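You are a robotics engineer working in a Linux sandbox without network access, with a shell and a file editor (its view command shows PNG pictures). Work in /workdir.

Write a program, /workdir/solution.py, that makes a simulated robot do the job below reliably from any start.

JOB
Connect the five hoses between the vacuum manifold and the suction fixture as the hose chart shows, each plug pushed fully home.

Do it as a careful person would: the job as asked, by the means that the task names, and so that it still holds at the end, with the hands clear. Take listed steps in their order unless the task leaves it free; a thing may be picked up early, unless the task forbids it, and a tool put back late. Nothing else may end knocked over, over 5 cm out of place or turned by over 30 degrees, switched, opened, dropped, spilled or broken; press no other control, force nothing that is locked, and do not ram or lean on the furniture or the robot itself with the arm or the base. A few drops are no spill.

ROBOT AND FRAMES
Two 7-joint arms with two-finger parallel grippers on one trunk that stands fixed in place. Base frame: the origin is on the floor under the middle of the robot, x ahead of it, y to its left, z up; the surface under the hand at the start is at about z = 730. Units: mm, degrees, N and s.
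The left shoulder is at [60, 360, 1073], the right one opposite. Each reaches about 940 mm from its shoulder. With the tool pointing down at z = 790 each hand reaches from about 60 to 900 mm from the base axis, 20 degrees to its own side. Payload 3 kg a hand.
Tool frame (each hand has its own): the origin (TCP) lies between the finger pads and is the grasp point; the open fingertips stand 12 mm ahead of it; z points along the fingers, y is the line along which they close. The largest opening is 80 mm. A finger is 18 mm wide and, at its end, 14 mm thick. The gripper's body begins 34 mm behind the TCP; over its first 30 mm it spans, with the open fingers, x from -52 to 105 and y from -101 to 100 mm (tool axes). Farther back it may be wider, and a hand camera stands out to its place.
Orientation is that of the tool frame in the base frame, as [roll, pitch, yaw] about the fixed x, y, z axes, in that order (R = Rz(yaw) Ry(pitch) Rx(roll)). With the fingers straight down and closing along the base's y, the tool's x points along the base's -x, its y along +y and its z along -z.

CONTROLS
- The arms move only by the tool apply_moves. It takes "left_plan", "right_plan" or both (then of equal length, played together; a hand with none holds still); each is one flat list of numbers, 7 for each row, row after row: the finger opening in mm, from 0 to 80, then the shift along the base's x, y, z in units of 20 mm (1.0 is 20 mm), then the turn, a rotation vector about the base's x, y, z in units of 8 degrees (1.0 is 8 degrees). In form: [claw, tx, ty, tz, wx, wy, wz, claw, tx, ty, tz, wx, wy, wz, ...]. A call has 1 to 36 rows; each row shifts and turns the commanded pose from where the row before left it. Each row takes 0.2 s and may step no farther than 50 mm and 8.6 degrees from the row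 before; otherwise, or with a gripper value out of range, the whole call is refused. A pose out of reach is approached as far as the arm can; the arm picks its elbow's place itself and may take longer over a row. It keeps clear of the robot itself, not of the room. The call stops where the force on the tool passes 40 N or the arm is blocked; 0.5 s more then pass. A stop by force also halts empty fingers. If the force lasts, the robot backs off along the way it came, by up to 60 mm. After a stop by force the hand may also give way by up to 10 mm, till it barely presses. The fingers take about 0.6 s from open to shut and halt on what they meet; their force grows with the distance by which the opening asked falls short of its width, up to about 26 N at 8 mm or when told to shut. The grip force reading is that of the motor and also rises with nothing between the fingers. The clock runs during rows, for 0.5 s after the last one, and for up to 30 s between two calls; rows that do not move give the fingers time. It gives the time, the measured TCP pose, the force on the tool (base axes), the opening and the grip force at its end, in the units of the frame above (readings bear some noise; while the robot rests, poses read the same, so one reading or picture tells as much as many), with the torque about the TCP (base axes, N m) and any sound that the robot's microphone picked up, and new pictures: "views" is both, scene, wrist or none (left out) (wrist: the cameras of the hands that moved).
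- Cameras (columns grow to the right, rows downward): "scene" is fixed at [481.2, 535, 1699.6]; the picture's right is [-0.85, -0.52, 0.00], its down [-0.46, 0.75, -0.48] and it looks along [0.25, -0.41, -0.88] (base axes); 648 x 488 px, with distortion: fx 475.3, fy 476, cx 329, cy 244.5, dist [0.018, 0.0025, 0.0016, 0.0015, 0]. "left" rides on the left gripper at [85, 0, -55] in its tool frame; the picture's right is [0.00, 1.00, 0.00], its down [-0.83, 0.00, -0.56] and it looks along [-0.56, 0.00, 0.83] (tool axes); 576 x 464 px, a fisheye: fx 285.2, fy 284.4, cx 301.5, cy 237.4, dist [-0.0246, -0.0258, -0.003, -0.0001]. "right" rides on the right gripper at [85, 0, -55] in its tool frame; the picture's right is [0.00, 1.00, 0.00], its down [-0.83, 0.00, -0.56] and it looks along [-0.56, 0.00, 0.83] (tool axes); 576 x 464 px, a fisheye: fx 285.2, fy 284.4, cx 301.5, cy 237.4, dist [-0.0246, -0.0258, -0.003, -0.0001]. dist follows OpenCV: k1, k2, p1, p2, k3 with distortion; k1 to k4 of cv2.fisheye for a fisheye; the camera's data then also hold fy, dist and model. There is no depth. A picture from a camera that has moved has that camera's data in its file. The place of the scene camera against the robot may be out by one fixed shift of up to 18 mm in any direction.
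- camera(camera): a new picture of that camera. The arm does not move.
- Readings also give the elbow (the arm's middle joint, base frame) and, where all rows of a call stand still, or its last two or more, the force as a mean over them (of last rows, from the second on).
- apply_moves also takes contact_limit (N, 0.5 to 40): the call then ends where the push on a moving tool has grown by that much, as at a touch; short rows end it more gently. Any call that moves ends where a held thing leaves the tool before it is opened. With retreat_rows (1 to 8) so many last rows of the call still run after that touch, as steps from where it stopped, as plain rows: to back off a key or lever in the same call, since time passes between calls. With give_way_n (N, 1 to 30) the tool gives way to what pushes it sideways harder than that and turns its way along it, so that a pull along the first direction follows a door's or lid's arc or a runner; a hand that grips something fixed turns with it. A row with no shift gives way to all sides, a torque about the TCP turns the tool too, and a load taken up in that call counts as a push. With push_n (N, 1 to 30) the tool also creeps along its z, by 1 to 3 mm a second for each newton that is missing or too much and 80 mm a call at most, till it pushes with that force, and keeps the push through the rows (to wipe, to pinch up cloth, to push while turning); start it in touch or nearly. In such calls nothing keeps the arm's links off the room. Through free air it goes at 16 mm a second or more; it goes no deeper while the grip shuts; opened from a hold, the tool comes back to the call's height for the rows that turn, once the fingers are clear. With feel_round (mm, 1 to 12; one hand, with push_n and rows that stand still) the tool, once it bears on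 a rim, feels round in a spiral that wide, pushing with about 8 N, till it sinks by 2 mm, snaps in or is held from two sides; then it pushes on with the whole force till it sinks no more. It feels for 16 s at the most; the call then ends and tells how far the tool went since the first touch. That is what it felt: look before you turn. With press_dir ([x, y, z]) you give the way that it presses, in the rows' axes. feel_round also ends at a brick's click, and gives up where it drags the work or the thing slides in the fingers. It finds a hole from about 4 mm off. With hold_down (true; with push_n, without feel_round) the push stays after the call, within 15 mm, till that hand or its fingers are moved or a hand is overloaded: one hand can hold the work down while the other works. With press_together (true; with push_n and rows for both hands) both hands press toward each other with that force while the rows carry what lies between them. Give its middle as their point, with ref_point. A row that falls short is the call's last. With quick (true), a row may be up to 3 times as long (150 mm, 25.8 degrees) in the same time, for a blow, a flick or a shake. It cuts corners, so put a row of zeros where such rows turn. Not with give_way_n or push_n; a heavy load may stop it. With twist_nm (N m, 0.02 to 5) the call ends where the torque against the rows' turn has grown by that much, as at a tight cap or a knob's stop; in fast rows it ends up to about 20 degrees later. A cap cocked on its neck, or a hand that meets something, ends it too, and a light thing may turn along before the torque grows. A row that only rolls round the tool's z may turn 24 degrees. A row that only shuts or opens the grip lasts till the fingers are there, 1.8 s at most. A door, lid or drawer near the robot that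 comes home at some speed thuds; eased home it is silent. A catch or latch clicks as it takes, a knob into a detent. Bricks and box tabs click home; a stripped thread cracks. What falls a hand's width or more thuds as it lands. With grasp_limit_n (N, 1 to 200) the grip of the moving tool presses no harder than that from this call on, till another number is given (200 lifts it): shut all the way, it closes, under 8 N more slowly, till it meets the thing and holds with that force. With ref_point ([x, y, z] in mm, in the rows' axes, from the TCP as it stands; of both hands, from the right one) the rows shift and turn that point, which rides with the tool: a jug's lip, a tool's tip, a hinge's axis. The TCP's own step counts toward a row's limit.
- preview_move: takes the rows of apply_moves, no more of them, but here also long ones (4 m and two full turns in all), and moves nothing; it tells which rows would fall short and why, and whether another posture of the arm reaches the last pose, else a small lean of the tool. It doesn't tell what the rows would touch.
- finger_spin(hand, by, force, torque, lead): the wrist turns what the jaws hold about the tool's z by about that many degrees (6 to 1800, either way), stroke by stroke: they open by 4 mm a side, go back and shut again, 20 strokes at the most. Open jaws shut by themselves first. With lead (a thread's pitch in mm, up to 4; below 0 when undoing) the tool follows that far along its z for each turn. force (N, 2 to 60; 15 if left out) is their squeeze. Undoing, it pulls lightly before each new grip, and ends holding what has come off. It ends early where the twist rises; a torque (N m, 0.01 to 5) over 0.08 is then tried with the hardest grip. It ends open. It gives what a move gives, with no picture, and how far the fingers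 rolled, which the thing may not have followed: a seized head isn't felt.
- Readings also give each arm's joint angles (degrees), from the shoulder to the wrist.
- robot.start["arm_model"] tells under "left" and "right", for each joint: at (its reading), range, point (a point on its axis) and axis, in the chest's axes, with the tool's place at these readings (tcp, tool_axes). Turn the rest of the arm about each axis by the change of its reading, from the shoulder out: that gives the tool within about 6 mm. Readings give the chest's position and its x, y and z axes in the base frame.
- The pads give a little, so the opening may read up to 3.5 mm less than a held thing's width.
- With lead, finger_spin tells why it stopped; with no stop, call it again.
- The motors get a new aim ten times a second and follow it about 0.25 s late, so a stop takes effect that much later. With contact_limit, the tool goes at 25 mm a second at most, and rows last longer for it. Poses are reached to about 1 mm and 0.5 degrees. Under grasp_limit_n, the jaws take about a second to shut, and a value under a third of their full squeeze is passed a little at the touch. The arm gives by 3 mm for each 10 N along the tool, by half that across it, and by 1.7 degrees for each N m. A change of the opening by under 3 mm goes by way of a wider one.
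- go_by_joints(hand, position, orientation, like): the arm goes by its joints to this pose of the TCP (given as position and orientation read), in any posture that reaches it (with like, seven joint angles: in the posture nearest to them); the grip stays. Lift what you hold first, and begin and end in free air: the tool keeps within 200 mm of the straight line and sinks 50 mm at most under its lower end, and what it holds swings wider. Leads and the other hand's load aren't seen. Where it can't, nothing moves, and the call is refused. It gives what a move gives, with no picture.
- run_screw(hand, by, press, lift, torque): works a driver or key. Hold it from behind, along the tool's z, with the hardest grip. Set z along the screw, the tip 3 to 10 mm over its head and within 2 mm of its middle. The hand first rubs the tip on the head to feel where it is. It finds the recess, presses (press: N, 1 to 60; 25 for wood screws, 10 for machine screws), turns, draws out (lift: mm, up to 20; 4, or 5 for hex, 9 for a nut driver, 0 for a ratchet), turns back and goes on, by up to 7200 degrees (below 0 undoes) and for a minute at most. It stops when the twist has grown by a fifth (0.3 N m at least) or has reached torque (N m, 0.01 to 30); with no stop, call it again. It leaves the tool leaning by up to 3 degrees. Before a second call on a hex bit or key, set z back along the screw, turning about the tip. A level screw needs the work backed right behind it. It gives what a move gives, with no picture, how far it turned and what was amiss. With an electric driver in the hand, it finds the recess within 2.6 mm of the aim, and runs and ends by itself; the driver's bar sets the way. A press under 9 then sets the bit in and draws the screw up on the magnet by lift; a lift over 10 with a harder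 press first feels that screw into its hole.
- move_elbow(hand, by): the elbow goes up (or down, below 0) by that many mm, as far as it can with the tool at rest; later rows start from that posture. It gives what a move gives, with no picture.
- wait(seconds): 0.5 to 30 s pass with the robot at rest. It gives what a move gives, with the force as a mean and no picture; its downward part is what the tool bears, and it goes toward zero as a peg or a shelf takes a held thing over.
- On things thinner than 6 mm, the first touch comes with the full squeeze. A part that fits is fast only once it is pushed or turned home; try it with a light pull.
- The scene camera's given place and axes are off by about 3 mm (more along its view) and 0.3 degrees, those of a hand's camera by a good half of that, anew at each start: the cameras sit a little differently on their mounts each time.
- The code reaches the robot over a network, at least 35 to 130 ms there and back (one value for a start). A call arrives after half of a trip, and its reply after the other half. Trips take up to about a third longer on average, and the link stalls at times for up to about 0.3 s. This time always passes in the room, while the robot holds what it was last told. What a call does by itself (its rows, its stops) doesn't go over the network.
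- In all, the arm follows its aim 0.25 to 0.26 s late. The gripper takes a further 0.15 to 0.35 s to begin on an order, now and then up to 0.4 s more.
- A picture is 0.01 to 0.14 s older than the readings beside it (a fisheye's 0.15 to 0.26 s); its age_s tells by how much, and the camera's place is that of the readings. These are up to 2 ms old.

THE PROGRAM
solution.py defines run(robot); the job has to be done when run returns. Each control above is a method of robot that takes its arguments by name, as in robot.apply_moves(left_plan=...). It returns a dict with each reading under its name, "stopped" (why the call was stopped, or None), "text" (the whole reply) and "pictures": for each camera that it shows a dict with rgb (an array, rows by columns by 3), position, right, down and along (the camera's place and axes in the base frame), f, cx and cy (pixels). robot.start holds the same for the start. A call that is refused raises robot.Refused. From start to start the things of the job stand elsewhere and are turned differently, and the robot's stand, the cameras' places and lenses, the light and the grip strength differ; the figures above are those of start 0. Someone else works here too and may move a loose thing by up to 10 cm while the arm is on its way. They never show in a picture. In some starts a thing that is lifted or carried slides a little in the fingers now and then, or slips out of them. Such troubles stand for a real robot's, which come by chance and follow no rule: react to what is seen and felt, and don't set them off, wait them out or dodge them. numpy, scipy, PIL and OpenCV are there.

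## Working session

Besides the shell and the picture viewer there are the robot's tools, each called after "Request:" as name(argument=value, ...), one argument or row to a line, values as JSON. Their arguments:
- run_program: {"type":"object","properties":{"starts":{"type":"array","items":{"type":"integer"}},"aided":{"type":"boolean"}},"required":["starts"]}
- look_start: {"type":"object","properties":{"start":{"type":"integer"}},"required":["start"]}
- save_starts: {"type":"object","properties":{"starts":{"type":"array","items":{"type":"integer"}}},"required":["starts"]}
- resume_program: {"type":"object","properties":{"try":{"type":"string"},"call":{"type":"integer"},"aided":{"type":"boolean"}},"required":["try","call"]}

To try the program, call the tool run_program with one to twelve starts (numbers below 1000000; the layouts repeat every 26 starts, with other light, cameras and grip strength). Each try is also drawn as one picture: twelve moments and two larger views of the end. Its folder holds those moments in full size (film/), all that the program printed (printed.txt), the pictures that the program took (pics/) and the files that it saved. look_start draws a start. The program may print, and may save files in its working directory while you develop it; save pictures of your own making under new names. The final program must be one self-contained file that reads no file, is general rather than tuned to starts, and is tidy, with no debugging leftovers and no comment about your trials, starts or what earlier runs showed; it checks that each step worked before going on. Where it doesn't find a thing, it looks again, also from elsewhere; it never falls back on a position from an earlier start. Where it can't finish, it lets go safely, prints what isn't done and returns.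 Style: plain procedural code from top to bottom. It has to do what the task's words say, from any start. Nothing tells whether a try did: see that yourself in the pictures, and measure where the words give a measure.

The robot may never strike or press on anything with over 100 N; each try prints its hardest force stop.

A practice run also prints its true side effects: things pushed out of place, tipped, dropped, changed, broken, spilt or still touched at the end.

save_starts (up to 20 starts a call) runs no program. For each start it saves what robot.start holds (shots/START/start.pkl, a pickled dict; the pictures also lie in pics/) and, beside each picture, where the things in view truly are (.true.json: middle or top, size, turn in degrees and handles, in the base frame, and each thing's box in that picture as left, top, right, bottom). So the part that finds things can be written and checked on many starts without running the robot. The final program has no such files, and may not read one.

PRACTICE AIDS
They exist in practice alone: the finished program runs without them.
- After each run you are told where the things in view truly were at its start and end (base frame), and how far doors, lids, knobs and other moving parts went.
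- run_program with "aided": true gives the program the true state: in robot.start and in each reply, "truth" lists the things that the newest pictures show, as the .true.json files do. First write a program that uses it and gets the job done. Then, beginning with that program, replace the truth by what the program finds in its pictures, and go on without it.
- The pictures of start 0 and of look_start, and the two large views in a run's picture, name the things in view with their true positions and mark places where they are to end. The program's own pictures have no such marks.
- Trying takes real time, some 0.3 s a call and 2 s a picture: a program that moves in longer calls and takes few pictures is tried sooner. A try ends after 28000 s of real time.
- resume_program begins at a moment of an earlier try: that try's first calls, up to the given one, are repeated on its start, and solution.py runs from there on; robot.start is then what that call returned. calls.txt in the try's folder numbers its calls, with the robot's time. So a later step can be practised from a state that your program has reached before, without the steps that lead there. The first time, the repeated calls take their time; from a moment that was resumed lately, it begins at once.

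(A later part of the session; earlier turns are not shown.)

```bash
cd /workdir && cat src/d_table.py src/e_hand.py
```

```text
# ---------------------------------------------------------------- what lies on the table

def block_frame(hand, points):
    """Depth behind the block's face, way to the left of its middle and height over the table."""
    block = bench[hand]
    offset = np.asarray(points) - block["middle"]
    return np.stack([offset @ heading(block["yaw"]), offset @ heading(block["yaw"] + 90.0), offset[..., 2] + PORT_HEIGHT], -1)


def behind_furniture(eye, points):
    """Whether the way from the eye to each point runs through the blocks or what stands by them."""
    hidden = np.zeros(points.shape[:-1], bool)
    for hand in HANDS:
        start = block_frame(hand, eye)
        way = block_frame(hand, points) - start + 1e-6
        for low, high in FURNITURE[hand]:
            first, second = (np.subtract(low, 4.0) - start) / way, (np.add(high, 4.0) - start) / way
            enter, leave = np.minimum(first, second).max(-1), np.maximum(first, second).min(-1)
            hidden |= (enter < leave) & (enter < 1) & (leave > 0)
    return hidden


def enlarged(coarse, factor, shape):
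    """A layer that was worked out at every factor-th point, for all points."""
    v, u = np.mgrid[:shape[0], :shape[1]]
    return sample(coarse.astype(np.float32), np.stack([u, v], -1) / factor)


def table_map(views, corner, size, height=SLEEVE_RADIUS):
    """A plan of the table at a height, 1 mm to a cell, with each cell from the view that sees it most steeply."""
    corner = np.array([corner[0], corner[1], bench["table"] + height])
    points = plane_grid(corner, heading(90.0), heading(0.0), np.arange(size[1]), np.arange(size[0]))
    shade, steepest = np.zeros(points.shape, np.float32), np.zeros(size, np.float32)
    eyes = np.zeros(points.shape, np.float32)
    for view in views:
        pixels = project(view, points)
        seen = in_clear_view(view, pixels) & (enlarged(behind_furniture(view["eye"], points[::2, ::2]), 2, size) < 0.5)
        raw = sample(view["tints"], pixels)
        coarse = np.where(seen[::5, ::5, None], raw[::5, ::5], 0)
        ground = enlarged(ndimage.median_filter(coarse, (11, 11, 1)), 5, size)
        seen &= ndimage.minimum_filter(np.hypot(ground[..., 0], ground[..., 1]) < 0.2, 9)
        steepness = seen * (view["eye"][2] - corner[2]) / np.linalg.norm(points - view["eye"], axis=-1)
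        better = steepness > np.maximum(steepest, 0.35)
        shade[better], steepest[better], eyes[better] = (raw - ground)[better], steepness[better], view["eye"]
    layers = colour_shares(shade)
    return dict(layers, corner=corner, seen=(steepest > 0).astype(np.float32), eyes=eyes,
                anything=np.max(list(layers.values()), 0))


def lookup(table, layer, points):
    """Values of one layer of the plan at points; 0 off the plan."""
    cells = np.moveaxis(np.asarray(points)[..., :2] - table["corner"][:2], -1, 0)
    return ndimage.map_coordinates(table[layer], cells.reshape(2, -1), order=1).reshape(cells.shape[1:])


def strip(place, yaw, along, across):
    """A level grid of points about a place, so far along the yaw and so far to the left of it."""
    yaw = np.asarray(yaw, float)[..., None, None]
    return (np.asarray(place)[..., None, None, :] + np.asarray(along, float)[:, None, None] * heading(yaw)
            + np.asarray(across, float)[None, :, None] * heading(yaw + 90.0))


def fit_plug(table, colour, place):
    """Place, yaw and likeness (0 to 1) of the plug whose sleeve lies about there."""
    along, across = np.arange(-24.0, 24.1, 1.5), np.arange(-13.5, 13.6, 1.5)
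    sight = place - table["eyes"][tuple((place - table["corner"])[:2].astype(int))]
    sight /= -sight[2]

    def outline(yaw):
        slant = np.abs([sight @ heading(yaw), sight @ heading(yaw + 90.0)])
        width = SLEEVE_RADIUS * np.hypot(1, slant[1])
        length = SLEEVE_HALF + SLEEVE_RADIUS * slant[0] * np.sqrt(np.clip(1 - (across / width) ** 2, 0, 1))
        inside = np.minimum(length - np.abs(along)[:, None], width - np.abs(across))
        return 1 / (1 + np.exp(-inside / 0.9))

    weight = np.where((np.abs(along)[:, None] > SLEEVE_HALF + 1) & (np.abs(across) < 6), 0.3, 1.0)

    def errors(x):
        found = lookup(table, colour, strip([x[0], x[1], 0.0], x[2], along, across))
        return (weight * (found - outline(x[2]))).ravel()

    yaw = min(np.arange(0.0, 180.0, 15.0), key=lambda yaw: np.sum(errors([*place[:2], yaw]) ** 2))
    fit = least_squares(lambda x: errors(x + [*place[:2], yaw]), np.zeros(3), diff_step=None, x_scale=[1, 1, 4], max_nfev=25,
                        jac=lambda x: np.stack([errors(x + [*place[:2], yaw] + step) - errors(x + [*place[:2], yaw] - step)
                                                for step in np.eye(3) / 2], -1))
    place, yaw = place + [fit.x[0], fit.x[1], 0.0], yaw + fit.x[2]
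    behind = [lookup(table, colour, strip(place, side, np.arange(-60, -33, 3), np.arange(-12, 13, 2))).max(1).mean()
              + 0.5 * lookup(table, "brass", strip(place, side, np.arange(24, 29, 2), [-2, 0, 2])).mean()
              for side in (yaw, yaw + 180.0)]
    likeness = 1 - np.sum(fit.fun ** 2) / np.sum(outline(yaw) ** 2)
    return dict(colour=colour, place=place, yaw=float(wrap(yaw + 180.0 * (behind[1] > behind[0]))), likeness=likeness)


def disc(size):
    return cv2.getStructuringElement(cv2.MORPH_ELLIPSE, (size, size))


def find_plugs(table, colour):
    """The plugs of that colour on the plan, the clearest first."""
    filled = cv2.filter2D(table[colour], -1, disc(17) / disc(17).sum())
    plugs = []
    for _ in range(5):
        row, column = np.unravel_index(filled.argmax(), filled.shape)
        if filled[row, column] < 0.5:
            break
        plug = fit_plug(table, colour, table["corner"] + [row, column, 0])
        cv2.circle(filled, (int(column), int(row)), 24, 0, -1)
        if plug["likeness"] > 0.66 and all(np.linalg.norm(plug["place"] - other["place"]) > 14 for other in plugs):
            plugs.append(plug)
    return sorted(plugs, key=lambda plug: -plug["likeness"])


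def trace_hose(table, colour, start, yaw, length=HOSE_LENGTH):
    """Points every 10 mm along the hose that leaves start toward yaw, as far as it can be followed."""
    table["ridge"] = cv2.GaussianBlur(table[colour], (0, 0), 1.5)
    paths, yaws, scores = np.array([[start]], float), np.array([yaw], float), np.zeros(1)
    bends = np.arange(-24.0, 24.1, 4.0)
    best, best_score = paths[0], 0.0
    for _ in range(int(length / 10)):
        bent = yaws[:, None] + bends
        ahead = paths[:, -1, None, None] + heading(bent)[:, :, None] * np.array([3.3, 6.7, 10.0])[:, None]
        gain = lookup(table, "ridge", ahead).mean(2) - 0.25 * lookup(table, "seen", ahead).mean(2) - 0.05
        totals = scores[:, None] + gain - 0.3 * (bends / 24.0) ** 2
        order = np.argsort(-totals.ravel())
        ends = ahead[:, :, -1].reshape(-1, 3)
        _, first = np.unique(np.round(np.c_[ends[order, :2] / 2.0, bent.ravel()[order] / 8.0]), axis=0, return_index=True)
        keep = order[np.sort(first)[:60]]
        paths = np.concatenate([paths[keep // len(bends)], ends[keep, None]], 1)
        yaws, scores = bent.ravel()[keep], totals.ravel()[keep]
        if scores[0] > best_score:
            best, best_score = paths[0], scores[0]
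        elif scores[0] < best_score - 2.5:
            break
    return best


def longest_piece(table, colour):
    """The hose of that colour, followed from its longest visible piece; None if there is none."""
    labels, _ = ndimage.label(table[colour] > 0.5)
    spans = [np.hypot(rows.stop - rows.start, columns.stop - columns.start) for rows, columns in ndimage.find_objects(labels)]
    if max(spans, default=0) < 70:
        return None
    cells = np.argwhere(labels == 1 + np.argmax(spans))
    seed = table["corner"] + [*cells[len(cells) // 2], 0]
    yaws = np.arange(0.0, 180.0, 10.0)
    yaw = yaws[lookup(table, colour, strip(seed, yaws, np.arange(-20, 21, 4), [0])).sum((1, 2)).argmax()]
    return np.vstack([trace_hose(table, colour, seed, yaw)[:0:-1], trace_hose(table, colour, seed, yaw + 180.0)])


def draw_plug(layer, table, plug, value, width):
    cells = strip(plug["place"], plug["yaw"], [BARB_END + 3, TIP_END - 3], [0])[:, 0] - table["corner"]
    cv2.line(layer, *(tuple(int(round(v)) for v in cell[1::-1]) for cell in cells), value, width)


def mark_plugs(table):
    """Add to a plan its plugs by colour, and a layer of what stands higher than a hose."""
    table["plugs"] = {colour: find_plugs(table, colour) for colour in COLOURS}
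    table["bulky"] = cv2.morphologyEx((table["anything"] > 0.5).astype(np.float32), cv2.MORPH_OPEN, disc(15))
    for plug in sum(table["plugs"].values(), []):
        draw_plug(table["bulky"], table, plug, 1.0, 8)
    return table


def port_of(side, colour):
    return port_places(bench[side])[bench["chart"][side][colour]]


def lengthened(path, count):
    """The path, carried straight on till it has that many points."""
    return np.vstack([path, path[-1] + np.arange(1, count - len(path) + 1)[:, None] * 10.0 * unit(path[-1] - path[-4])])


def loose_ends(table, colour):
    """The ends of a hose that are not seated.

    Each has its side, its plug (None if unseen) and a line of points, 10 mm apart, from sleeve to sleeve.
    """
    sides = [side for side in HANDS if (side, colour) not in seated]
    count = int(SPAN / 10) + 1
    ends = []
    for plug in table["plugs"][colour] if sides else []:
        body = strip(plug["place"], plug["yaw"], [0.0, -10.0, -20.0], [0.0])[:, 0]
        path = np.vstack([body[:2], trace_hose(table, colour, body[2], plug["yaw"] + 180.0)])
        if len(path) > 5 and len(ends) < len(sides):
            ends.append(dict(plug=plug, path=path, line=lengthened(path, count)))
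    if len(ends) < len(sides):
        path = ends[0]["path"] if ends else longest_piece(table, colour)
        if path is None or len(path) < 6:
            return []
        paths = [path[::-1]] if ends else [path, path[::-1]]
        if len(sides) == 1:
            paths = [max(paths, key=lambda path: np.linalg.norm(path[0] - port_of(OTHER[sides[0]], colour)))]
        hidden = max(count - len(path), 0) if ends else 2
        ends += [dict(plug=None, line=lengthened(lengthened(path[::-1], len(path) + hidden)[::-1], count)[:count]) for path in paths]
    ends.sort(key=lambda end: -on_bench(end["line"][0])[1])
    return [dict(colour=colour, side=side, key=(side, colour), plug=end["plug"], line=end["line"], place=end["line"][0])
            for end, side in zip(ends, sides)]


def crossings(table, end, colours):
    """For each of these colours whose hose lies over this end's part of its own, the place where it does."""
    steps = np.r_[0.0:1.1:0.2, 2.8:36.0:0.2]
    points = np.stack([np.interp(steps, np.arange(len(end["line"])), values) for values in end["line"].T], -1)
    covered = lookup(table, end["colour"], points) < 0.3
    over = {colour: covered * lookup(table, colour, points) for colour in colours if colour != end["colour"]}
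    return {colour: points[shares.argmax()] for colour, shares in over.items() if shares.max() > 0.6}


def seat_gap(view, side, colour):
    """How far the sleeve of a plug in its port stands off the face, or None if no plug is seen there."""
    port, yaw = port_of(side, colour), bench[side]["yaw"]
    distances = np.arange(14.0, 52.0, 0.25)
    shade = sample(view["tints"], project(view, strip(port, yaw + 180.0, distances, np.arange(-14.0, 14.1, 0.25))))
    around = sample(view["tints"], project(view, strip(port, yaw + 180.0, np.arange(10, 90, 2), np.arange(-35, 36, 2))))
    shares = colour_shares(shade - np.median(around, (0, 1)))
    sight = (port - view["eye"]) / (view["eye"] - port)[2]
    widths = 0.25 * np.maximum(shares[colour], shares["brass"]).sum(1) / np.hypot(1, sight @ heading(yaw + 90.0))
    wide = widths > 12.0
    if wide.sum() < 40 or wide[-1]:
        return None
    return distances[np.nonzero(wide)[0][-1]] - 2 * SLEEVE_HALF

# ---------------------------------------------------------------- room for the hand

@lru_cache
def hand_outline(opening):
    """Points on the edges of the hand, in its tool frame."""
    half = opening / 2
    fingers = [((-9, side * half, z0), (9, side * (half + thick), z1))
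               for side in (1, -1) for thick, z0, z1 in ((14, -8, 12), (26, -34, -8))]
    points = []
    for low, high in HAND + fingers:
        steps = [np.linspace(a, b, int(abs(b - a) / 12) + 2) for a, b in zip(low, high)]
        grid = np.stack(np.meshgrid(*steps), -1).reshape(-1, 3)
        points.append(grid[((grid == low) | (grid == high)).sum(1) >= 2])
    return np.vstack(points)


def clearance(place, yaw, tilt, opening=GRIP_OPENING):
    """Least distance of the hand from the furniture and from the seated plugs."""
    points = place + hand_outline(opening) @ tool_axes(yaw, tilt).T
    least = np.inf
    for side in HANDS:
        across = [(2 - bench["chart"][side][colour]) * PORT_PITCH for at, colour in seated if at == side]
        boxes = np.array(FURNITURE[side] + [((-55, y - 8, 0), (0, y + 8, PORT_HEIGHT + 8)) for y in across], float)
        local = block_frame(side, points)[:, None]
        least = min(least, np.maximum(boxes[:, 0] - local, local - boxes[:, 1]).max(-1).min())
    return least


def strain(hand, place, yaw, tilt, spare=0.0):
    """How far (mm or degrees) poses lie beyond the arm's reach or the wrist's travel, with so much to spare."""
    wrist = place - 210.0 * np.sin(np.radians(tilt)) * heading(yaw) - [60.0, SIDE[hand] * 360.0, 0.0]
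    radius, roll = np.hypot(wrist[..., 0], wrist[..., 1]), yaw_of(wrist) - yaw
    return np.maximum(np.max([230.0 - radius, radius - 785.0, roll - 141.0, -200.0 - roll], 0) + spare, 0.0)


def within_reach(hand, place, yaw, tilt):
    """The yaw, taken the way round that the wrist allows, at which the hand gets to that pose; else None."""
    return next((way for way in (wrap(yaw), wrap(yaw) + 360.0) if strain(hand, place, way, tilt) == 0), None)


def tip_height(tilt):
    """How high the tool's origin is when the fingertips all but touch the table."""
    return 12.0 * np.cos(np.radians(tilt)) + 9.0 * abs(np.sin(np.radians(tilt))) + 0.5


def at_height(place, height):
    return np.array([place[0], place[1], bench["table"] + height])


def height_of(place):
    return place[2] - bench["table"]


def travel(robot, poses, **options):
    """Take empty hands to their poses, above everything that stands on the table."""
    def raised(place):
        return at_height(place, max(height_of(place), TRAVEL_HEIGHT))

    paths = {hand: [(raised(arms[hand]["aim"]), arms[hand]["yaw"], arms[hand]["tilt"]), (raised(place), yaw, tilt), (place, yaw, tilt)]
             for hand, (place, yaw, tilt) in poses.items()}
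    return move_hands(robot, paths, **options)


def holding(hand):
    """Whether the shut fingers have something between them."""
    return arms[hand]["opening"] == 0 and arms[hand]["reply"][hand + "_opening"] > 2.0


def make_room(robot, hand, places):
    """Draw the other hand aside, if it is empty and this one is to work at these places."""
    other = OTHER[hand]
    needed = max(SIDE[other] * on_bench(place)[1] for place in places) + HANDS_APART
    if needed > SIDE[other] * on_bench(arms[other]["aim"])[1] and not holding(other):
        travel(robot, {other: (bench_point(200.0, SIDE[other] * min(needed + 20.0, 620.0), 330.0), bench["yaw"], -15.0)})


# ---------------------------------------------------------------- looking

def survey_pose(hand, variant=0):
    distance, sideways, height = ((150, 250, 330), (290, 210, 310), (110, 170, 300), (230, 330, 360))[variant % 4]
    return bench_point(distance, SIDE[hand] * sideways, height), bench["yaw"], -15.0


def survey(robot, variant):
    """Look down with both hands, from a second pose too if a plug is missing. Gives the plan and the loose ends."""
    views = []
    for pose in (variant, variant + 1):
        travel(robot, {hand: survey_pose(hand, pose) for hand in HANDS}, settle=3)
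        views += [look(robot, hand) for hand in HANDS]
        table = mark_plugs(table_map(views, bench["origin"][:2] - [530.0, 600.0], (730, 1300)))
        ends = [end for colour in COLOURS for end in loose_ends(table, colour)]
        if sum(end["plug"] is not None for end in ends) + len(seated) == 2 * len(COLOURS):
            break
    return table, ends


def port_gaps(robot):
    """For each (side, colour) with its plug in the port, how far that stands off the face, seen from straight above."""
    travel(robot, {hand: (bench_point(2 * SLEEVE_HALF + 1.0, SIDE[hand] * 185.0, TRAVEL_HEIGHT), bench["yaw"] + SIDE[hand] * 90.0, 0.0)
                   for hand in HANDS}, settle=3)
    views = {hand: look(robot, hand) for hand in HANDS}
    gaps = {(side, colour): seat_gap(views[side], side, colour) for side in HANDS for colour in COLOURS}
    return {key: gap for key, gap in gaps.items() if gap is not None}


def close_look(robot, grip):
    """Two views of a grip's place, from above to its right and to its left. None if the hand does not get there."""
    hand, yaw = grip["hand"], grip["yaw"]
    arms[hand]["opening"] = grip["opening"]
    pairs = [strip(at_height(grip["place"], 140.0), yaw, [ahead], [aside - 50.0, aside + 50.0])[0]
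             for aside in (0.0, 45.0, -45.0, 70.0, -70.0) for ahead in (85.0, 50.0, 20.0, -15.0)]
    places = min(pairs, key=lambda pair: sum(strain(hand, place, yaw, 0.0) + 100.0 * (clearance(place, yaw, 0.0) < 10.0) for place in pair))
    if not travel(robot, {hand: (places[0], yaw, 0.0)}, settle=3):
        return None
    first = look(robot, hand)
    move(robot, hand, [(places[1], yaw, 0.0)], step=35.0, settle=3)
    return first, look(robot, hand)


def near_map(views, place, height=SLEEVE_RADIUS):
    return table_map(views, place[:2] - 100.0, (200, 200), height)


def triangulate(views, places, yaw):
    """The true place of a point on a line along the yaw, which two views show at these places on one level."""
    across = heading(yaw + 90.0)
    slants = [(place - view["eye"]) / (place - view["eye"])[2] for place, view in zip(places, views)]
    rise = (places[1] - places[0]) @ across / ((slants[0] - slants[1]) @ across)
    return (places[0] + places[1] + rise * (slants[0] + slants[1])) / 2


def locate_plug(views, plug):
    """The plug, with its true height, from two close views; None if it no longer lies about there."""
    for height in (SLEEVE_RADIUS, 25.0, 45.0):
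        found = [[new for new in find_plugs(near_map([view], plug["place"], height), plug["colour"])
                  if level_distance(new["place"], plug["place"]) < 45.0 and abs(wrap(new["yaw"] - plug["yaw"])) < 35.0]
                 for view in views]
        if all(found):
            first, second = found[0][0], found[1][0]
            place = triangulate(views, [first["place"], second["place"]], plug["yaw"])
            if SLEEVE_RADIUS - 4.0 < height_of(place) < 70.0:
                return dict(first, place=place, yaw=first["yaw"] + wrap(second["yaw"] - first["yaw"]) / 2)
    return None


def locate_hose(views, colour, spot, yaw):
    """The true place and yaw of the hose that runs past a spot, from two close views; None if it is not seen there."""
    along, across = np.arange(-16.0, 16.1, 4.0), np.arange(-40.0, 40.1, 1.0)
    places, slopes = [], []
    for view in views:
        shares = lookup(near_map([view], spot), colour, strip(spot, yaw, along, across))
        shares = shares * (shares > 0.6 * shares.max(1, keepdims=True))
        rows = shares.max(1) > 0.5
        if rows.sum() < 6:
            return None
        slope, offset = theilslopes(shares[rows] @ across / shares[rows].sum(1), along[rows], method="joint")[:2]
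        places.append(at_height(spot + offset * heading(yaw + 90.0), SLEEVE_RADIUS))
        slopes.append(slope)
    yaw += np.degrees(np.arctan(np.mean(slopes)))
    place = triangulate(views, places, yaw)
    return (place, yaw) if -4.0 < height_of(place) < 90.0 else None
```

```bash
cd /workdir && cat src/f_plan.py src/h_main.py
```

```text
# ---------------------------------------------------------------- choosing grips

def crowded(table, layer, place, yaw, along, inner, outer):
    """Whether a layer shows anything to the left or right of a place, between these distances."""
    across = np.arange(inner, outer + 0.1, 1.5)
    points = strip(place, yaw, np.arange(along[0], along[1] + 0.1, 2.0), np.r_[across, -across])
    return (lookup(table, layer, points) > 0.45).sum() > 2


def covered(table, plug, along):
    """Whether a hose of another colour lies over this stretch of a plug's sleeve."""
    points = strip(plug["place"], plug["yaw"], np.arange(along[0], along[1] + 0.1, 2.0), [-3.0, 0.0, 3.0])
    return any((lookup(table, colour, points) > lookup(table, plug["colour"], points) + 0.3).sum() > 2 for colour in COLOURS)


def by_connected(table, colour, place, yaw, opening):
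    """Whether the fingers would come close to a connected hose other than this one."""
    return any(crowded(table, other, place, yaw, (-14, 14), 0.0, opening / 2 + 19.0) for other in {key[1] for key in seated} - {colour})


def has_missed(hand, colour, place):
    return any(miss[:2] == (hand, colour) and level_distance(miss[2], place) < 22.0 for miss in missed)


def firm_grip(table, plug, hand, side):
    """The grip with which the hand can take a plug that lies flat and free straight to a port, or None.

    Where the wrist does not turn far enough, the fingers come askew and turn the plug as they shut.
    """
    place = at_height(plug["place"] - GRIP_BEHIND * heading(plug["yaw"]), tip_height(GRIP_TILT))
    if height_of(plug["place"]) > SLEEVE_RADIUS + 4.5 or covered(table, plug, (-12, 12)) or has_missed(hand, plug["colour"], place):
        return None
    for askew in (0.0, 10.0, 20.0):
        yaw, opening = within_reach(hand, place, plug["yaw"] - SIDE[side] * askew, GRIP_TILT), GRIP_OPENING + 0.35 * askew
        if (yaw is not None and clearance(place, yaw, GRIP_TILT, opening) > 4.0
                and not crowded(table, "anything", place, yaw, (-9, 13), opening / 2 + 1.5, opening / 2 + 15.5)):
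            return dict(hand=hand, place=place, yaw=yaw, tilt=GRIP_TILT, opening=opening, widths=(12.0, 17.5), length=GRIP_BEHIND)
    return None


def upright_grips(table, colour, place, yaw, opening, **details):
    """The hands and yaws with which upright fingers can straddle a line, the handiest first."""
    grips = []
    for way in () if by_connected(table, colour, place, yaw, opening) else (yaw, yaw + 180.0):
        room = clearance(place, way, 0.0, opening)
        for hand in HANDS:
            reached = within_reach(hand, place, way, 0.0)
            if room > 4.0 and reached is not None and not has_missed(hand, colour, place):
                awkward = (0.2 * abs(reached) + 1.5 * strain(hand, place, reached, 0.0, 25.0)
                           - 0.3 * SIDE[hand] * np.clip(on_bench(place)[1], -150, 150) - min(room, 15.0))
                grips.append(dict(details, hand=hand, place=place, yaw=reached, tilt=0.0, opening=opening, awkward=awkward))
    return sorted(grips, key=lambda grip: grip["awkward"])


def pinch_grips(table, plug):
    """Grips on the upper half of a sleeve, with the fingertips just above any hoses that lie beside it."""
    level = max(height_of(plug["place"]) - 2.0, SLEEVE_RADIUS)
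    for behind in (0.0, 6.0, -6.0, 10.0):
        place = plug["place"] - behind * heading(plug["yaw"])
        beside = (place, plug["yaw"], (-10, 10), 12.0, GRIP_OPENING / 2 + 15.0)
        if level < 20.0 and crowded(table, "bulky", *beside) or covered(table, plug, (-behind - 6, -behind + 6)):
            continue
        for tips in (6.5,) if crowded(table, "anything", *beside) else (2.0, 6.5):
            grips = upright_grips(table, plug["colour"], at_height(place, tip_height(0) + max(tips, level - 4.0)), plug["yaw"],
                                  GRIP_OPENING, widths=(11.0, 17.5), length=behind, shared=False)
            if grips:
                return grips
    return []


def lifting_grip(table, plug, hands, side):
    """The best grip with which one of these hands can begin to take the plug to its port without coiling the hose."""
    pinches = [grip for grip in pinch_grips(table, plug) if abs(wrap(grip["yaw"] - plug["yaw"])) < 1.0]
    for hand in hands:
        for grip in [firm_grip(table, plug, hand, side)] + pinches:
            if grip and grip["hand"] == hand and SIDE[side] * grip["yaw"] > -60.0:
                return grip
    return None


def straddles(table, colour, spot, yaw, length):
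    """Grips on a hose at a spot where the fingers have room. The wider ones take in a loose hose beside it."""
    for (aside, opening), askew in product(((0.0, 20.0), (4.0, 28.0), (-4.0, 28.0), (9.0, 38.0), (-9.0, 38.0)), (0.0, 15.0, -15.0)):
        place = at_height(spot + aside * heading(yaw + 90.0), max(tip_height(0), height_of(spot) - 2.0))
        around = (place, yaw + askew, (-11, 11))
        if not crowded(table, "anything", *around, opening / 2 - 1.0, opening / 2 + 15.0) and not crowded(table, "bulky", *around, 0.0, opening / 2):
            shared = any(crowded(table, other, *around, 0.0, opening / 2) for other in COLOURS if other != colour)
            grips = upright_grips(table, colour, place, yaw + askew, opening, widths=(2.5, 14.0), length=length, shared=shared, spot=spot)
            if grips:
                return grips
    return []


def hose_grips(table, end):
    """Grips along this end's part of a hose."""
    line, grips, last = end["line"], [], -np.inf
    for i in range(4, 36 if (OTHER[end["side"]], end["colour"]) in seated else 30):
        yaw = yaw_of(line[i - 2] - line[i + 2])
        if i >= last + 3 and lookup(table, end["colour"], strip(line[i], yaw, [-8, 0, 8], [-2, 0, 2])).max(1).min() > 0.5:
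            found = straddles(table, end["colour"], line[i - 1:i + 2].mean(0), yaw, 10.0 * i)[:2]
            grips += found
            last = i - 2 * found[0]["shared"] if found else last
    return grips


# ---------------------------------------------------------------- choosing where to lay a hose

def too_near(points):
    """By how much plugs at these points are too near the blocks for the hand."""
    distance, sideways, _ = on_bench(points)
    return np.clip(np.minimum(135.0 - distance, 360.0 - np.abs(sideways)), 0.0, None)


def under_loop(colour, points):
    """How deep these points lie in the area that this hose covers once it is connected."""
    left, right = (on_bench(port_of(side, colour))[1] for side in HANDS)
    distance, sideways, _ = on_bench(points)
    across = np.abs(2 * sideways - left - right) / (left - right + 110.0)
    return 250.0 * np.clip(1 - np.cbrt((np.maximum(distance, 0.0) / 250.0) ** 3 + across ** 3), 0.0, None)


def near_edge(points):
    """How far these points reach into the table's margin."""
    distance, sideways, _ = on_bench(points)
    return np.clip(np.maximum(distance - 385.0, np.maximum(-460.0 - sideways, sideways - 500.0)), 0.0, None)


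def free_distance(table, colour):
    """A layer with the distance from the nearest thing on the table other than this hose. Plugs count as wider."""
    taken = ((table["anything"] > 0.45) | (table["seen"] < 0.5)).astype(np.uint8)
    taken[cv2.dilate(table[colour], disc(7)) > 0.4] = 0
    for plug in sorted(sum(table["plugs"].values(), []), key=lambda plug: plug["colour"] != colour):
        draw_plug(taken, table, plug, *((0, 20) if plug["colour"] == colour else (1, 26)))
    return cv2.distanceTransform(1 - taken, cv2.DIST_L2, 3)


def room_for_plug(table, places, yaws):
    return lookup(table, "free", strip(places, yaws, [-20.0, -7.0, 6.0, 19.0], [0.0])).min((-2, -1))


def dragged(end, grip, goals):
    """For each goal of the grip, the points of the hose and the yaw of its plug when it has been laid down there.

    Held near a plug, the hose swings like a rod about its far end. Held in the middle, it bows and its ends lag.
    """
    held, length, far = grip["place"], grip["length"], at_height(end["line"][-1], height_of(grip["place"]))
    anchored = (OTHER[end["side"]], end["colour"]) in seated
    if anchored:
        far = at_height(port_of(OTHER[end["side"]], end["colour"]), height_of(held))
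    ways = []
    for tip, reach in ((at_height(end["line"][0], height_of(held)), length), (far, SPAN - length)):
        axis = unit(tip - held)
        aside = goals - held - np.outer((goals - held) @ axis, axis)
        way = tip - goals + aside * np.interp(reach, [150, 190, 260, 340, 420], [1.0, 0.5, 0.38, 0.12, -0.1])
        ways.append(unit(way) * np.clip(np.linalg.norm(way, axis=1, keepdims=True), level_distance(tip, held), reach) / max(reach, 1.0))
    if anchored:
        ways[1] = (far - goals) / (SPAN - length)
    if length <= NEAR_PLUG:
        chord = yaw_of(-ways[1])
        ways[0] = heading(chord + anchored * 0.5 * wrap(chord - bench["yaw"] - 180.0))
    along = (10.0 * np.arange(len(end["line"])) - length)[:, None]
    return goals[:, None] + np.maximum(-along, 0.0) * ways[0][:, None] + np.maximum(along, 0.0) * ways[1][:, None], yaw_of(ways[0])


def fault(amount, slope):
    """The cost of a fault: that of one more move once it is clearly there, and more as it grows."""
    return 120.0 * np.minimum(amount / 15.0, 1.0) + slope * amount


def plug_costs(table, end, places, yaws, loops, doubt):
    """How bad it is for a plug to lie at these places, give or take the doubt. Loops has a weight for each colour."""
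    side, inward = end["side"], places + doubt * unit(bench_point(-100.0, 0.0, 0.0) - places)
    yaws = wrap(yaws - SIDE[side] * 90.0) + SIDE[side] * 90.0
    crowding = np.maximum(44.0 - room_for_plug(table, places, yaws), 0.0) if doubt < 20.0 else 20.0
    stuck = (end["grip"] is None) * np.maximum(50.0 - level_distance(places, end["place"]), 0.0)
    looped = np.max([0.0 * yaws] + [weight * fault(under_loop(colour, inward), 0.8) for colour, weight in loops.items()], 0)
    return (fault(too_near(inward), 2.5) + 2.0 * crowding + 2.0 * stuck + looped
            + fault(strain(side, places, yaws - SIDE[side] * 10.0, GRIP_TILT), 1.0))


def best_goal(table, hose, end, grip, hoses, loops):
    """The cheapest (cost, place, yaw) for the gripping hand that leaves both plugs free and handy, or None."""
    line, hand, length, near = end["line"], grip["hand"], grip["length"], grip["length"] <= NEAR_PLUG
    steps = np.arange(-240.0, 241.0, 12.0) * (1.0 if near else 1.2)
    goals = plane_grid(grip["place"], heading(0.0), heading(90.0), steps, steps).reshape(-1, 3)
    after, plug_yaws = dragged(end, grip, goals)
    travelled, doubt = level_distance(goals, grip["place"]), 12.0 if near else 30.0
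    pushed = sum(np.maximum(level_distance(grip["place"], tip) - level_distance(goals, tip), 0.0) for tip in line[[-1] if near else [0, -1]])
    costs = (0.15 * travelled + travelled ** 2 / 600.0 + 3.0 * pushed + 6.0 * near_edge(after).max(1) + too_near(after).mean(1)
             + plug_costs(table, end, after[:, 0], plug_yaws, loops, doubt))
    for far_end in [other for other in hose["ends"] if other is not end]:
        moved = after[:, -1] - line[-1]
        costs += plug_costs(table, far_end, far_end["place"] + moved * [1, 1, 0], yaw_of(after[:, -1] - after[:, -3]), loops, doubt)
        costs += fault(np.maximum(HANDS_APART + 30.0 - SIDE[end["side"]] * (on_bench(after[:, 0])[1] - on_bench(after[:, -1])[1]), 0.0), 1.0)
    if (OTHER[end["side"]], hose["colour"]) in seated:
        costs[level_distance(goals, port_of(OTHER[end["side"]], hose["colour"])) > SPAN - length - 70.0] = np.inf
    for other in hoses:
        if other["colour"] in hose["under"]:
            i = level_distance(line, hose["under"][other["colour"]]).argmin()
            outward = np.maximum(on_bench(after[:, i])[0] - on_bench(line[i])[0], 0.0)
            outermost = on_bench(other["ends"][0]["line"])[0].max()
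            costs += 0.5 * level_distance(after[:, i], line[i]) + 4.0 * np.clip(outermost + 1.5 * outward - 440.0, 0.0, 1.5 * outward)
    yaws = grip["yaw"] + near * wrap(2 * (plug_yaws - grip["yaw"])) / 2
    costs[(travelled < min(25.0 + 10.0 * hose["tries"], 80.0)) | (strain(hand, goals, yaws, 0.0, 3.0) > 0)] = np.inf
    for i in np.argsort(costs)[:min(np.isfinite(costs).sum(), 200)]:
        if clearance(goals[i], yaws[i], 0.0, 30.0) > 8.0:
            return costs[i] + 0.3 * min(length, 150.0) + 20.0 * (length > SLEEVE_HALF) + 150.0 * grip["shared"] + grip["awkward"], goals[i], yaws[i]
    return None


def plan_shift(table, hose, hoses, next_colour):
    """The end, the grip, and the place and yaw to take it to, that bring a hose to a better place; or None."""
    table["free"] = free_distance(table, hose["colour"])
    to_come = {other["colour"]: 0.4 for other in hoses if hose["colour"] != next_colour}
    loops = {**to_come, **{colour: 1.2 for colour in [next_colour] + [key[1] for key in seated]}}
    loops.pop(hose["colour"], None)
    plans = []
    for end in hose["ends"]:
        for grip in hose_grips(table, end) + (pinch_grips(table, end["plug"])[:2] if end["plug"] else []):
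            goal = best_goal(table, hose, end, grip, hoses, loops)
            if goal:
                plans.append((goal[0], end, grip, *goal[1:]))
    return min(plans, key=lambda plan: plan[0])[1:] if plans else None


def regrip_goal(table, end, grip):
    """The nearest place and yaw at which a pinched plug can be gripped firmly, with the far end left alone; or None."""
    table["free"] = free_distance(table, end["colour"])
    steps, far = np.arange(-120.0, 121.0, 6.0), end["line"][-1]
    goals = np.tile(plane_grid(grip["place"], heading(0.0), heading(90.0), steps, steps).reshape(-1, 3), (2, 1))
    turns = np.repeat([0.0, -SIDE[end["side"]] * 20.0], len(steps) ** 2)
    yaws = grip["yaw"] + wrap(yaw_of(goals - far) - yaw_of(grip["place"] - far)) + turns
    room, stretch = room_for_plug(table, goals, yaws), level_distance(goals, far) - level_distance(grip["place"], far)
    costs = level_distance(goals, grip["place"]) + np.abs(turns) + 4.0 * np.abs(stretch) + 4.0 * np.maximum(40.0 - room, 0.0) + 5.0 * near_edge(goals)
    costs[(room < 28.0) | (stretch > 10.0) | (strain(grip["hand"], goals, yaws, GRIP_TILT) > 0)] = np.inf
    for i in np.argsort(costs)[:min(np.isfinite(costs).sum(), 300)]:
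        if clearance(at_height(goals[i], tip_height(GRIP_TILT)), yaws[i], GRIP_TILT) > 8.0:
            return goals[i], yaws[i]
    return None


# ---------------------------------------------------------------- the job

def check_ports(robot):
    """See which plugs are in their ports, and push home any that stand off or have crept out. Gives those that are home."""
    for round_ in range(4):
        gaps, known = port_gaps(robot), dict(seated)
        short = [key for key, gap in gaps.items() if gap > HOME_GAP or known.get(key) is not None and gap > known[key] + 0.8]
        seated.clear()
        seated.update({key: None if key in short else gap if known.get(key) is None else known[key] for key, gap in gaps.items()})
        if not short or round_ == 3:
            return set(gaps) - set(short)
        for side, colour in short:
            push_again(robot, side, side, colour, gaps[side, colour])
            let_go(robot, side)


def describe_hoses(table, ends, tries):
    """The loose hoses, each with its ends, the grips (if any) that would connect them and the hoses that lie over it."""
    for end in ends:
        side, hands = end["side"], [end["side"]]
        if (OTHER[side], end["colour"]) in seated and within_reach(OTHER[side], port_of(*end["key"]), bench["yaw"], GRIP_TILT) is not None:
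            hands.append(OTHER[side])
        end["grip"] = end["plug"] and lifting_grip(table, end["plug"], hands, side)
    colours = [colour for colour in COLOURS if any(end["colour"] == colour for end in ends)]
    hoses = []
    for colour in colours:
        own = [end for end in ends if end["colour"] == colour]
        cramped = len(own) == 2 and on_bench(own[0]["place"])[1] - on_bench(own[1]["place"])[1] < HANDS_APART
        hoses.append(dict(colour=colour, ends=own, tries=tries.get(colour, 0), cramped=cramped,
                          under={other: place for end in own for other, place in crossings(table, end, colours).items()},
                          unready=sum(not end["grip"] for end in own) + cramped,
                          hemmed=any(too_near(end["place"]) > 10.0 and not end["grip"] for end in own),
                          distance=on_bench(own[0]["line"])[0].mean()))
    return hoses


def in_the_way(hose, hoses):
    """The other hoses that would be hard to get at once this one is connected."""
    return [other for other in hoses if other is not hose
            and (other["hemmed"] and other["tries"] < 12
                 or other["tries"] < 6 and any(under_loop(hose["colour"], end["place"]) > 15.0 for end in other["ends"]))]


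def trouble(hose, hoses):
    """How much has to be done before a hose can be connected. One that lies against the blocks cannot wait."""
    if hose["hemmed"] and hose["tries"] < 12:
        return hose["distance"] - 100.0 * len(hose["under"]) - 1000.0
    return (sum(100.0 + 150.0 * bool(other["under"]) for other in in_the_way(hose, hoses)) + 100.0 * hose["unready"]
            + 400.0 * bool(hose["under"]) + 0.3 * hose["distance"] - 300.0 * (len(hose["ends"]) == 1) + 40.0 * max(hose["tries"] - 4, 0))


def next_step(table, hoses, anyhow):
    """What to do next: (hose, plan) to shift it, (hose, None) to connect it, or None.

    Hoses are taken from the top of the pile, once nothing is in the way; with anyhow, as far as that can be had.
    """
    at_edge = [hose for hose in hoses if near_edge(hose["ends"][0]["line"]).max() > 60.0 and hose["tries"] < 12]
    for hose in sorted(hoses, key=lambda hose: trouble(hose, hoses)):
        queue = in_the_way(hose, hoses) + [hose] * bool(hose["unready"])
        for other in at_edge + sorted(queue, key=lambda other: 250.0 * len(other["under"]) + 30.0 * other["tries"] - other["distance"]):
            plan = plan_shift(table, other, hoses, hose["colour"])
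            if plan:
                return other, plan
        if not queue and not hose["under"] or anyhow and any(end["grip"] for end in hose["ends"]):
            return hose, None
    return None


def run(robot):
    wake_arms(robot)
    seated.clear()
    missed.clear()
    port_views = measure_blocks(robot)
    if port_views is None or not read_chart(robot, port_views):
        print("Not done: no hose is connected, since the ports or the chart could not be read.")
        return
    wanted, home, tries, idle = set(product(HANDS, COLOURS)), set(), {}, 0
    for _ in range(MAX_STEPS):
        table, ends = survey(robot, idle)
        step = next_step(table, describe_hoses(table, ends, tries), idle >= 2)
        if step is None:
            missed.clear()
            idle += 1
            if idle > 4:
                break
            continue
        (hose, plan), idle = step, 0
        tries[hose["colour"]] = hose["tries"] + 1
        if plan:
            shift_hose(robot, *plan)
        else:
            connect(robot, table, [end for end in hose["ends"] if end["grip"]][:1 if hose["cramped"] else 2])
        if seated:
            home = check_ports(robot)
        if set(seated) == wanted:
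            break
    travel(robot, {hand: survey_pose(hand) for hand in HANDS})
    for side, colour in sorted(wanted - home):
        print(f"Not done: the {colour} hose is not fully connected to the {'manifold' if side == 'left' else 'fixture'}.")
```

```bash
cd /workdir && cat src/g_act.py dbg.py
```

```text
# ---------------------------------------------------------------- handling

def let_go(robot, hand):
    """Open the fingers and rise straight up, opening them wider on the way so that no hose stays caught."""
    set_opening(robot, hand, max(arms[hand]["opening"], 25.0))
    shift(robot, hand, 30.0 * UP, step=16.0)
    arms[hand]["opening"] = 50.0
    shift(robot, hand, max(TRAVEL_HEIGHT - height_of(arms[hand]["aim"]), 0.0) * UP)


def lower(robot, hand, place, yaw, tilt):
    """Bring the hand down to a pose, the last of the way slowly and no farther than a light touch."""
    move(robot, hand, [(place + 26.0 * UP, yaw, tilt)], step=25.0, settle=2)
    move(robot, hand, [(place, yaw, tilt)], step=3.0, contact_limit=6.0)


def take(robot, grip):
    """Lower the fingers round the thing and shut them. True if they hold something of its width."""
    hand, place, pose = grip["hand"], grip["place"], (grip["yaw"], grip["tilt"])
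    arms[hand]["opening"] = grip["opening"]
    if move(robot, hand, [(at_height(place, 140.0), *pose)]):
        lower(robot, hand, place, *pose)
        if arms[hand]["at"][2] < place[2] + 3.5 and grip["widths"][0] < set_opening(robot, hand, 0.0) < grip["widths"][1]:
            return True
    let_go(robot, hand)
    return False


def carry(robot, goals, height, **options):
    """Lift what the hands hold and take it over their (place, yaw) goals, turning only away from the blocks.

    True if they got there and still hold it. A hand that has lost its hold rises out of the way.
    """
    def away(place):
        distance, sideways, _ = on_bench(place)
        return bench_point(max(distance, 115.0), sideways, height)

    paths = {}
    for hand, (goal, yaw) in goals.items():
        start, start_yaw, tilt = arms[hand]["aim"], arms[hand]["yaw"], arms[hand]["tilt"]
        paths[hand] = [(at_height(start, height), start_yaw, tilt), (away(start), start_yaw, tilt),
                       (away(goal), yaw, tilt), (at_height(goal, height), yaw, tilt)]
    arrived = move_hands(robot, paths, step=25.0, **options)
    empty = [hand for hand in goals if not holding(hand)]
    for hand in empty:
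        let_go(robot, hand)
    return arrived and not empty


def set_down(robot, hand):
    """Lay down what the hand still holds, where it is, and let go."""
    arm = arms[hand]
    if holding(hand):
        lower(robot, hand, at_height(arm["aim"], tip_height(arm["tilt"]) + 7.0), arm["yaw"], arm["tilt"])
        let_go(robot, hand)


def aimed_anew(views, end, grip):
    """The grip, set right by the close views; None if it is no longer to be had."""
    colour, grips = end["colour"], []
    if grip["length"] < SLEEVE_HALF:
        plug = locate_plug(views, end["plug"])
        if plug:
            grips = pinch_grips(mark_plugs(near_map(views, plug["place"], height_of(plug["place"]))), plug)
    else:
        found = locate_hose(views, colour, grip["spot"], grip["yaw"])
        if found:
            spot, yaw = found
            near = mark_plugs(near_map(views, spot, height_of(spot)))
            for along in (0.0, 8.0, -8.0, 16.0, -16.0):
                grips += straddles(near, colour, spot + along * heading(yaw), yaw, grip["length"])
    grips = [new for new in grips if new["hand"] == grip["hand"] and abs(new["yaw"] - grip["yaw"]) < 45.0]
    return min(grips, key=lambda new: new["shared"], default=None)


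def shift_hose(robot, end, planned, goal, yaw):
    """Take a hose by the grip and lay it down at the goal. With plugs seated, a light tug ends the move."""
    hand = planned["hand"]
    make_room(robot, hand, [planned["place"], goal])
    views = close_look(robot, planned)
    grip = views and aimed_anew(views, end, planned)
    done = grip and take(robot, grip)
    if done:
        height = max(55.0 + 0.33 * min(grip["length"], 200.0), height_of(grip["place"]) + 30.0)
        done = carry(robot, {hand: (goal, yaw)}, height, **({"contact_limit": 5.0} if seated else {}))
        set_down(robot, hand)
    if not done:
        missed.append((hand, end["colour"], planned["place"]))


def regrip(robot, grip, goal, yaw):
    """Take a pinched plug to a free place and grip it firmly there, without letting it go. True if that worked."""
    hand = grip["hand"]
    if not carry(robot, {hand: (goal, yaw)}, max(50.0, height_of(grip["place"]) + 30.0)):
        return False
    lower(robot, hand, at_height(goal, tip_height(0) + 6.5), yaw, 0.0)
    set_opening(robot, hand, 2 * SLEEVE_RADIUS + 3.5)
    place = at_height(goal + (grip["length"] - GRIP_BEHIND) * heading(yaw), tip_height(GRIP_TILT))
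    move(robot, hand, [(place + 5.0 * UP, yaw, GRIP_TILT)], settle=2)
    move(robot, hand, [(place, yaw, GRIP_TILT)], step=2.0, contact_limit=6.0)
    return arms[hand]["at"][2] < place[2] + 3.0 and 12.0 < set_opening(robot, hand, 0.0) < 17.5


def pick_up(robot, table, end):
    """Get the plug firmly between the fingers while it lies level on the table. True if that worked."""
    hand = end["grip"]["hand"]
    make_room(robot, hand, [end["place"], port_of(*end["key"])])
    views = close_look(robot, end["grip"])
    plug = views and locate_plug(views, end["plug"])
    grip = plug and lifting_grip(mark_plugs(near_map(views, plug["place"], height_of(plug["place"]))), plug, [hand], end["side"])
    if not grip:
        return False
    if grip["tilt"] == GRIP_TILT:
        return take(robot, grip)
    goal = regrip_goal(table, end, grip)
    if not goal or not take(robot, grip):
        return False
    if regrip(robot, grip, *goal):
        return True
    set_down(robot, hand) if holding(hand) else let_go(robot, hand)
    return False


def push(robot, hand, side, **options):
    """Push the held plug at the block. Gives whether it sank in, and whether it snapped."""
    reply = robot.apply_moves(**{hand + "_plan": [0.0] * 35}, push_n=15.0, press_dir=heading(bench[side]["yaw"]).tolist(), **options)
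    take_reading(hand, reply, True)
    snapped = "snap" in str(reply.get("heard", ""))
    return snapped or "sank" in str(reply["stopped"]), snapped


def push_again(robot, hand, side, colour, gap):
    """Grip a plug afresh where it stands in its port, which lets it come level, and push it to the bottom."""
    yaw = bench[side]["yaw"]
    place = port_of(side, colour) - (SLEEVE_HALF + GRIP_BEHIND + gap) * heading(yaw) + (tip_height(GRIP_TILT) - SLEEVE_RADIUS) * UP
    set_opening(robot, hand, GRIP_OPENING + 2.0)
    if np.linalg.norm(arms[hand]["aim"] - place) > 20.0:
        make_room(robot, hand, [place])
        travel(robot, {hand: (place + 60.0 * UP, yaw, GRIP_TILT)})
        lower(robot, hand, place, yaw, GRIP_TILT)
    else:
        move(robot, hand, [(place, yaw, GRIP_TILT)], step=3.0, contact_limit=6.0)
    if 12.0 < set_opening(robot, hand, 0.0) < 17.5:
        if gap > 2.5:
            push(robot, hand, side, feel_round=1.0)
        push(robot, hand, side)


def plug_in(robot, hand, side, colour):
    """Push the held plug into its port and let go of it there. False if it did not go in."""
    arm, yaw = arms[hand], bench[side]["yaw"]
    ahead = heading(yaw)
    touch = port_of(side, colour) - (TIP_END + GRIP_BEHIND) * ahead + arm["over_axis"] * UP
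    make_room(robot, hand, [touch])
    if not carry(robot, {hand: (touch - 20.0 * ahead, yaw)}, CARRY_HEIGHT):
        return False
    for radius in (4.0, 7.0):
        move(robot, hand, [(touch - 20.0 * ahead, yaw, GRIP_TILT)], step=12.0, settle=3)
        move(robot, hand, [(touch - 5.0 * ahead, yaw, GRIP_TILT)], step=4.0, contact_limit=5.0)
        if not holding(hand):
            break
        sank, snapped = push(robot, hand, side, feel_round=radius)
        if sank and (arm["at"] - touch) @ ahead > 5.0:
            if snapped:
                push(robot, hand, side)
            else:
                push_again(robot, hand, side, colour, 5.0)
            let_go(robot, hand)
            seated[side, colour] = None
            return True
        shift(robot, hand, -((arm["at"] - touch) @ ahead + 20.0) * ahead, step=8.0)
    if not holding(hand):
        let_go(robot, hand)
    return False


def put_back(robot, taken):
    """Lay the plugs that the hands still hold in front of the loops, with the hose slack."""
    goals = {}
    for hand, end in taken.items():
        if holding(hand):
            side = end["side"]
            anchored = (OTHER[side], end["colour"]) in seated
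            sideways = on_bench(port_of(OTHER[side], end["colour"]))[1] + SIDE[side] * 330.0 if anchored else SIDE[side] * 250.0
            goals[hand] = (bench_point(290.0, sideways, 0.0), bench["yaw"] + SIDE[side] * 75.0)
    if goals:
        carry(robot, goals, CARRY_HEIGHT)
    for hand in goals:
        set_down(robot, hand)


def connect(robot, table, ends):
    """Take up these ends of a hose, one in each hand, and plug them in."""
    taken = {}
    for end in sorted(ends, key=lambda end: end["grip"]["tilt"]):
        hand = end["grip"]["hand"]
        if not pick_up(robot, table, end):
            missed.append((hand, end["colour"], end["place"]))
            for other in taken:
                let_go(robot, other)
            return
        arms[hand]["over_axis"] = height_of(arms[hand]["at"]) - SLEEVE_RADIUS
        taken[hand] = end
    places = {hand: on_bench(port_of(*end["key"]))[1] for hand, end in taken.items()}
    if len(taken) == 2:
        places["right"] = min(places["right"], places["left"] - HANDS_APART)
    going = carry(robot, {hand: (bench_point(115.0, places[hand], 0.0), bench["yaw"]) for hand in taken}, CARRY_HEIGHT)
    for hand in sorted(taken):
        going = going and holding(hand) and plug_in(robot, hand, *taken[hand]["key"])
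    put_back(robot, taken)

import pickle as _pk, time as _tm, traceback as _tb
_LOG=[]; _N=[0]; _OUT=[]; _T=[0]; _TRUTH={}; _STATE={}
def _p(*a):
    _OUT.append(' '.join(str(x) for x in a)); open('trace.txt','w').write('\n'.join(_OUT)+'\n')
def _r(v,n=0): return np.round(np.asarray(v,float),n).astype(float if n else int).tolist()
def _b(p,n=0): return _r(on_bench(p),n)
class _Robot:
    def __init__(s,r): s.r=r; s.start=r.start; s.n=0; s.last=None
    def __getattr__(s,k):
        def f(**a):
            s.n+=1; s.last=getattr(s.r,k)(**a); _T[0]=(s.n,s.last.get('t')); return s.last
        return f
_look=look
def look(robot,hand):
    v=_look(robot,hand); _TRUTH[len(_LOG)]=robot.last.get('truth'); _LOG.append((hand,{k:x for k,x in v.items() if k!='tints'},arms[hand]['at'],arms[hand]['at_axes'])); return v
_tr=take_reading
def take_reading(hand,reply,resume):
    miss=np.linalg.norm(measured_pose(hand,reply)[0]-arms[hand]['aim']) if 'aim' in arms[hand] else 0
    _tr(hand,reply,resume); st=reply.get('stopped') or ''
    if (st or miss>8 or reply.get('heard')) and 'origin' in bench:
        st=st.split(': ',1)[-1][:60].replace('the force on the tool changed by as much as was asked','touch').split(';')[0]
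        _p('     .',hand,_b(arms[hand]['at'],1),st or ('SHORT %.0f'%miss if miss>8 else ''),*[v for k,v in reply.items() if 'heard' in k or 'went' in k],'F',_r(reply[hand+'_force']),'o',reply[hand+'_opening'])
_sv=survey
def survey(robot,variant):
    n=len(_LOG); c=_T[0]; t=_sv(robot,variant); _N[0]+=1; _p('SURVEY',_N[0],'view',n,'n',len(_LOG)-n,'call,t',c); return t
_ns=next_step
def next_step(table,hoses,anyhow):
    _STATE[_N[0]]=(dict(seated),{h['colour']:h['tries'] for h in hoses},list(missed),anyhow)
    _p('  ends',' '.join(e['side'][0]+e['colour'][0]+('?' if not e['plug'] else '-' if not e['grip'] else '' if e['grip']['tilt'] else '^')+'(%d,%d)'%tuple(_b(e['place'])[:2]) for h in hoses for e in h['ends']),' '.join(h['colour'][0]+'<'+''.join(c[0] for c in h['under']) for h in hoses if h['under']))
    r=_ns(table,hoses,anyhow)
    if r is None: _p(' IDLE')
    return r
_ps=plan_shift
def plan_shift(table,hose,hoses,nc):
    r=_ps(table,hose,hoses,nc); _NC[0]=nc
    if r is None: _p(' noplan',hose['colour'])
    return r
_NC=[None]
_cn=connect
def connect(robot,table,chosen):
    _p(' connect',chosen[0]['colour'],[(e['side'],e['grip']['hand'],_r(e['grip']['yaw'])) for e in chosen]); _cn(robot,table,chosen)
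_sh=shift_hose
def shift_hose(robot,end,grip,goal,yaw):
    a=dragged(end,grip,goal[None])[0][0]
    _p(' shift',end['key'],grip['hand'],'len',grip['length'],'open',grip['opening'],_b(grip['place']),_r(grip['yaw']),'to',_b(goal)[:2],_r(yaw),'for',_NC[0],'expect',_b(a[0])[:2],_b(a[-1])[:2],'SHARED'*grip['shared']); _sh(robot,end,grip,goal,yaw)
_lp=locate_plug
def locate_plug(views,plug):
    r=_lp(views,plug); _p('   located view',len(_LOG)-2,r and (_b(r['place'],1),'moved',_r((r['place']-plug['place'])[:2],1),_r(wrap(r['yaw']-plug['yaw'])))); return r
_lh=locate_hose
def locate_hose(views,colour,spot,yaw):
    r=_lh(views,colour,spot,yaw); _p('   located view',len(_LOG)-2,r and (_b(r[0],1),'moved',_r((r[0]-spot)[:2],1),_r(wrap(r[1]-yaw)))); return r
_aa=aimed_anew
def aimed_anew(views,end,grip):
    r=_aa(views,end,grip)
    if not r: _p('   NOAIM')
    return r
_pu_=pick_up
def pick_up(robot,table,end):
    r=_pu_(robot,table,end)
    if not r: _p('   NOPICK',end['key'])
    return r
_tk=take
def take(robot,grip):
    r=_tk(robot,grip); _p('   take',grip['hand'],r,'tilt',grip['tilt'],'h',_b(grip['place'],1)[2],_SH[0]); _SH[0]=None; return r
_SH=[None]
_so=set_opening
def set_opening(robot,hand,o):
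    r=_so(robot,hand,o)
    if o==0: _SH[0]=('shut',r,'at',_b(arms[hand]['at'],1))
    return r
_rg=regrip
def regrip(robot,grip,goal,yaw):
    r=_rg(robot,grip,goal,yaw); _p('   regrip',r,_b(goal)[:2],_r(yaw),_SH[0]); return r
_pi=plug_in
def plug_in(robot,hand,side,colour):
    r=_pi(robot,hand,side,colour); _p('   plug_in',side,colour,r); return r
_pa=push_again
def push_again(robot,hand,side,colour,gap):
    r=_pa(robot,hand,side,colour,gap); _p('   AGAIN',side,colour,gap,_SH[0]); return r
_pg=port_gaps
def port_gaps(robot):
    r=_pg(robot); _p('  gaps view',len(_LOG)-2,' '.join(f'{s[0]}{c[0]}:{g}' for (s,c),g in r.items()),*['LOST %s %s'%k for k in seated if k not in r],*['NEW %s %s'%k for k in r if k not in seated]); return r
_fb=fit_blocks
def fit_blocks(b,v):
    r=_fb(b,v); _p('fit',r); return r
_run=run
def run(robot):
    try: _run(_Robot(robot)); _p('END',_T[0])
    except Exception: _p('CRASH',_tb.format_exc()); raise
    finally:
        _pk.dump((_LOG,bench,{h:(arms[h]['mount'],arms[h]['wood']) for h in HANDS}),open('log.pkl','wb')); _pk.dump((_TRUTH,_STATE),open('truth.pkl','wb'))
MAX_STEPS=36
```

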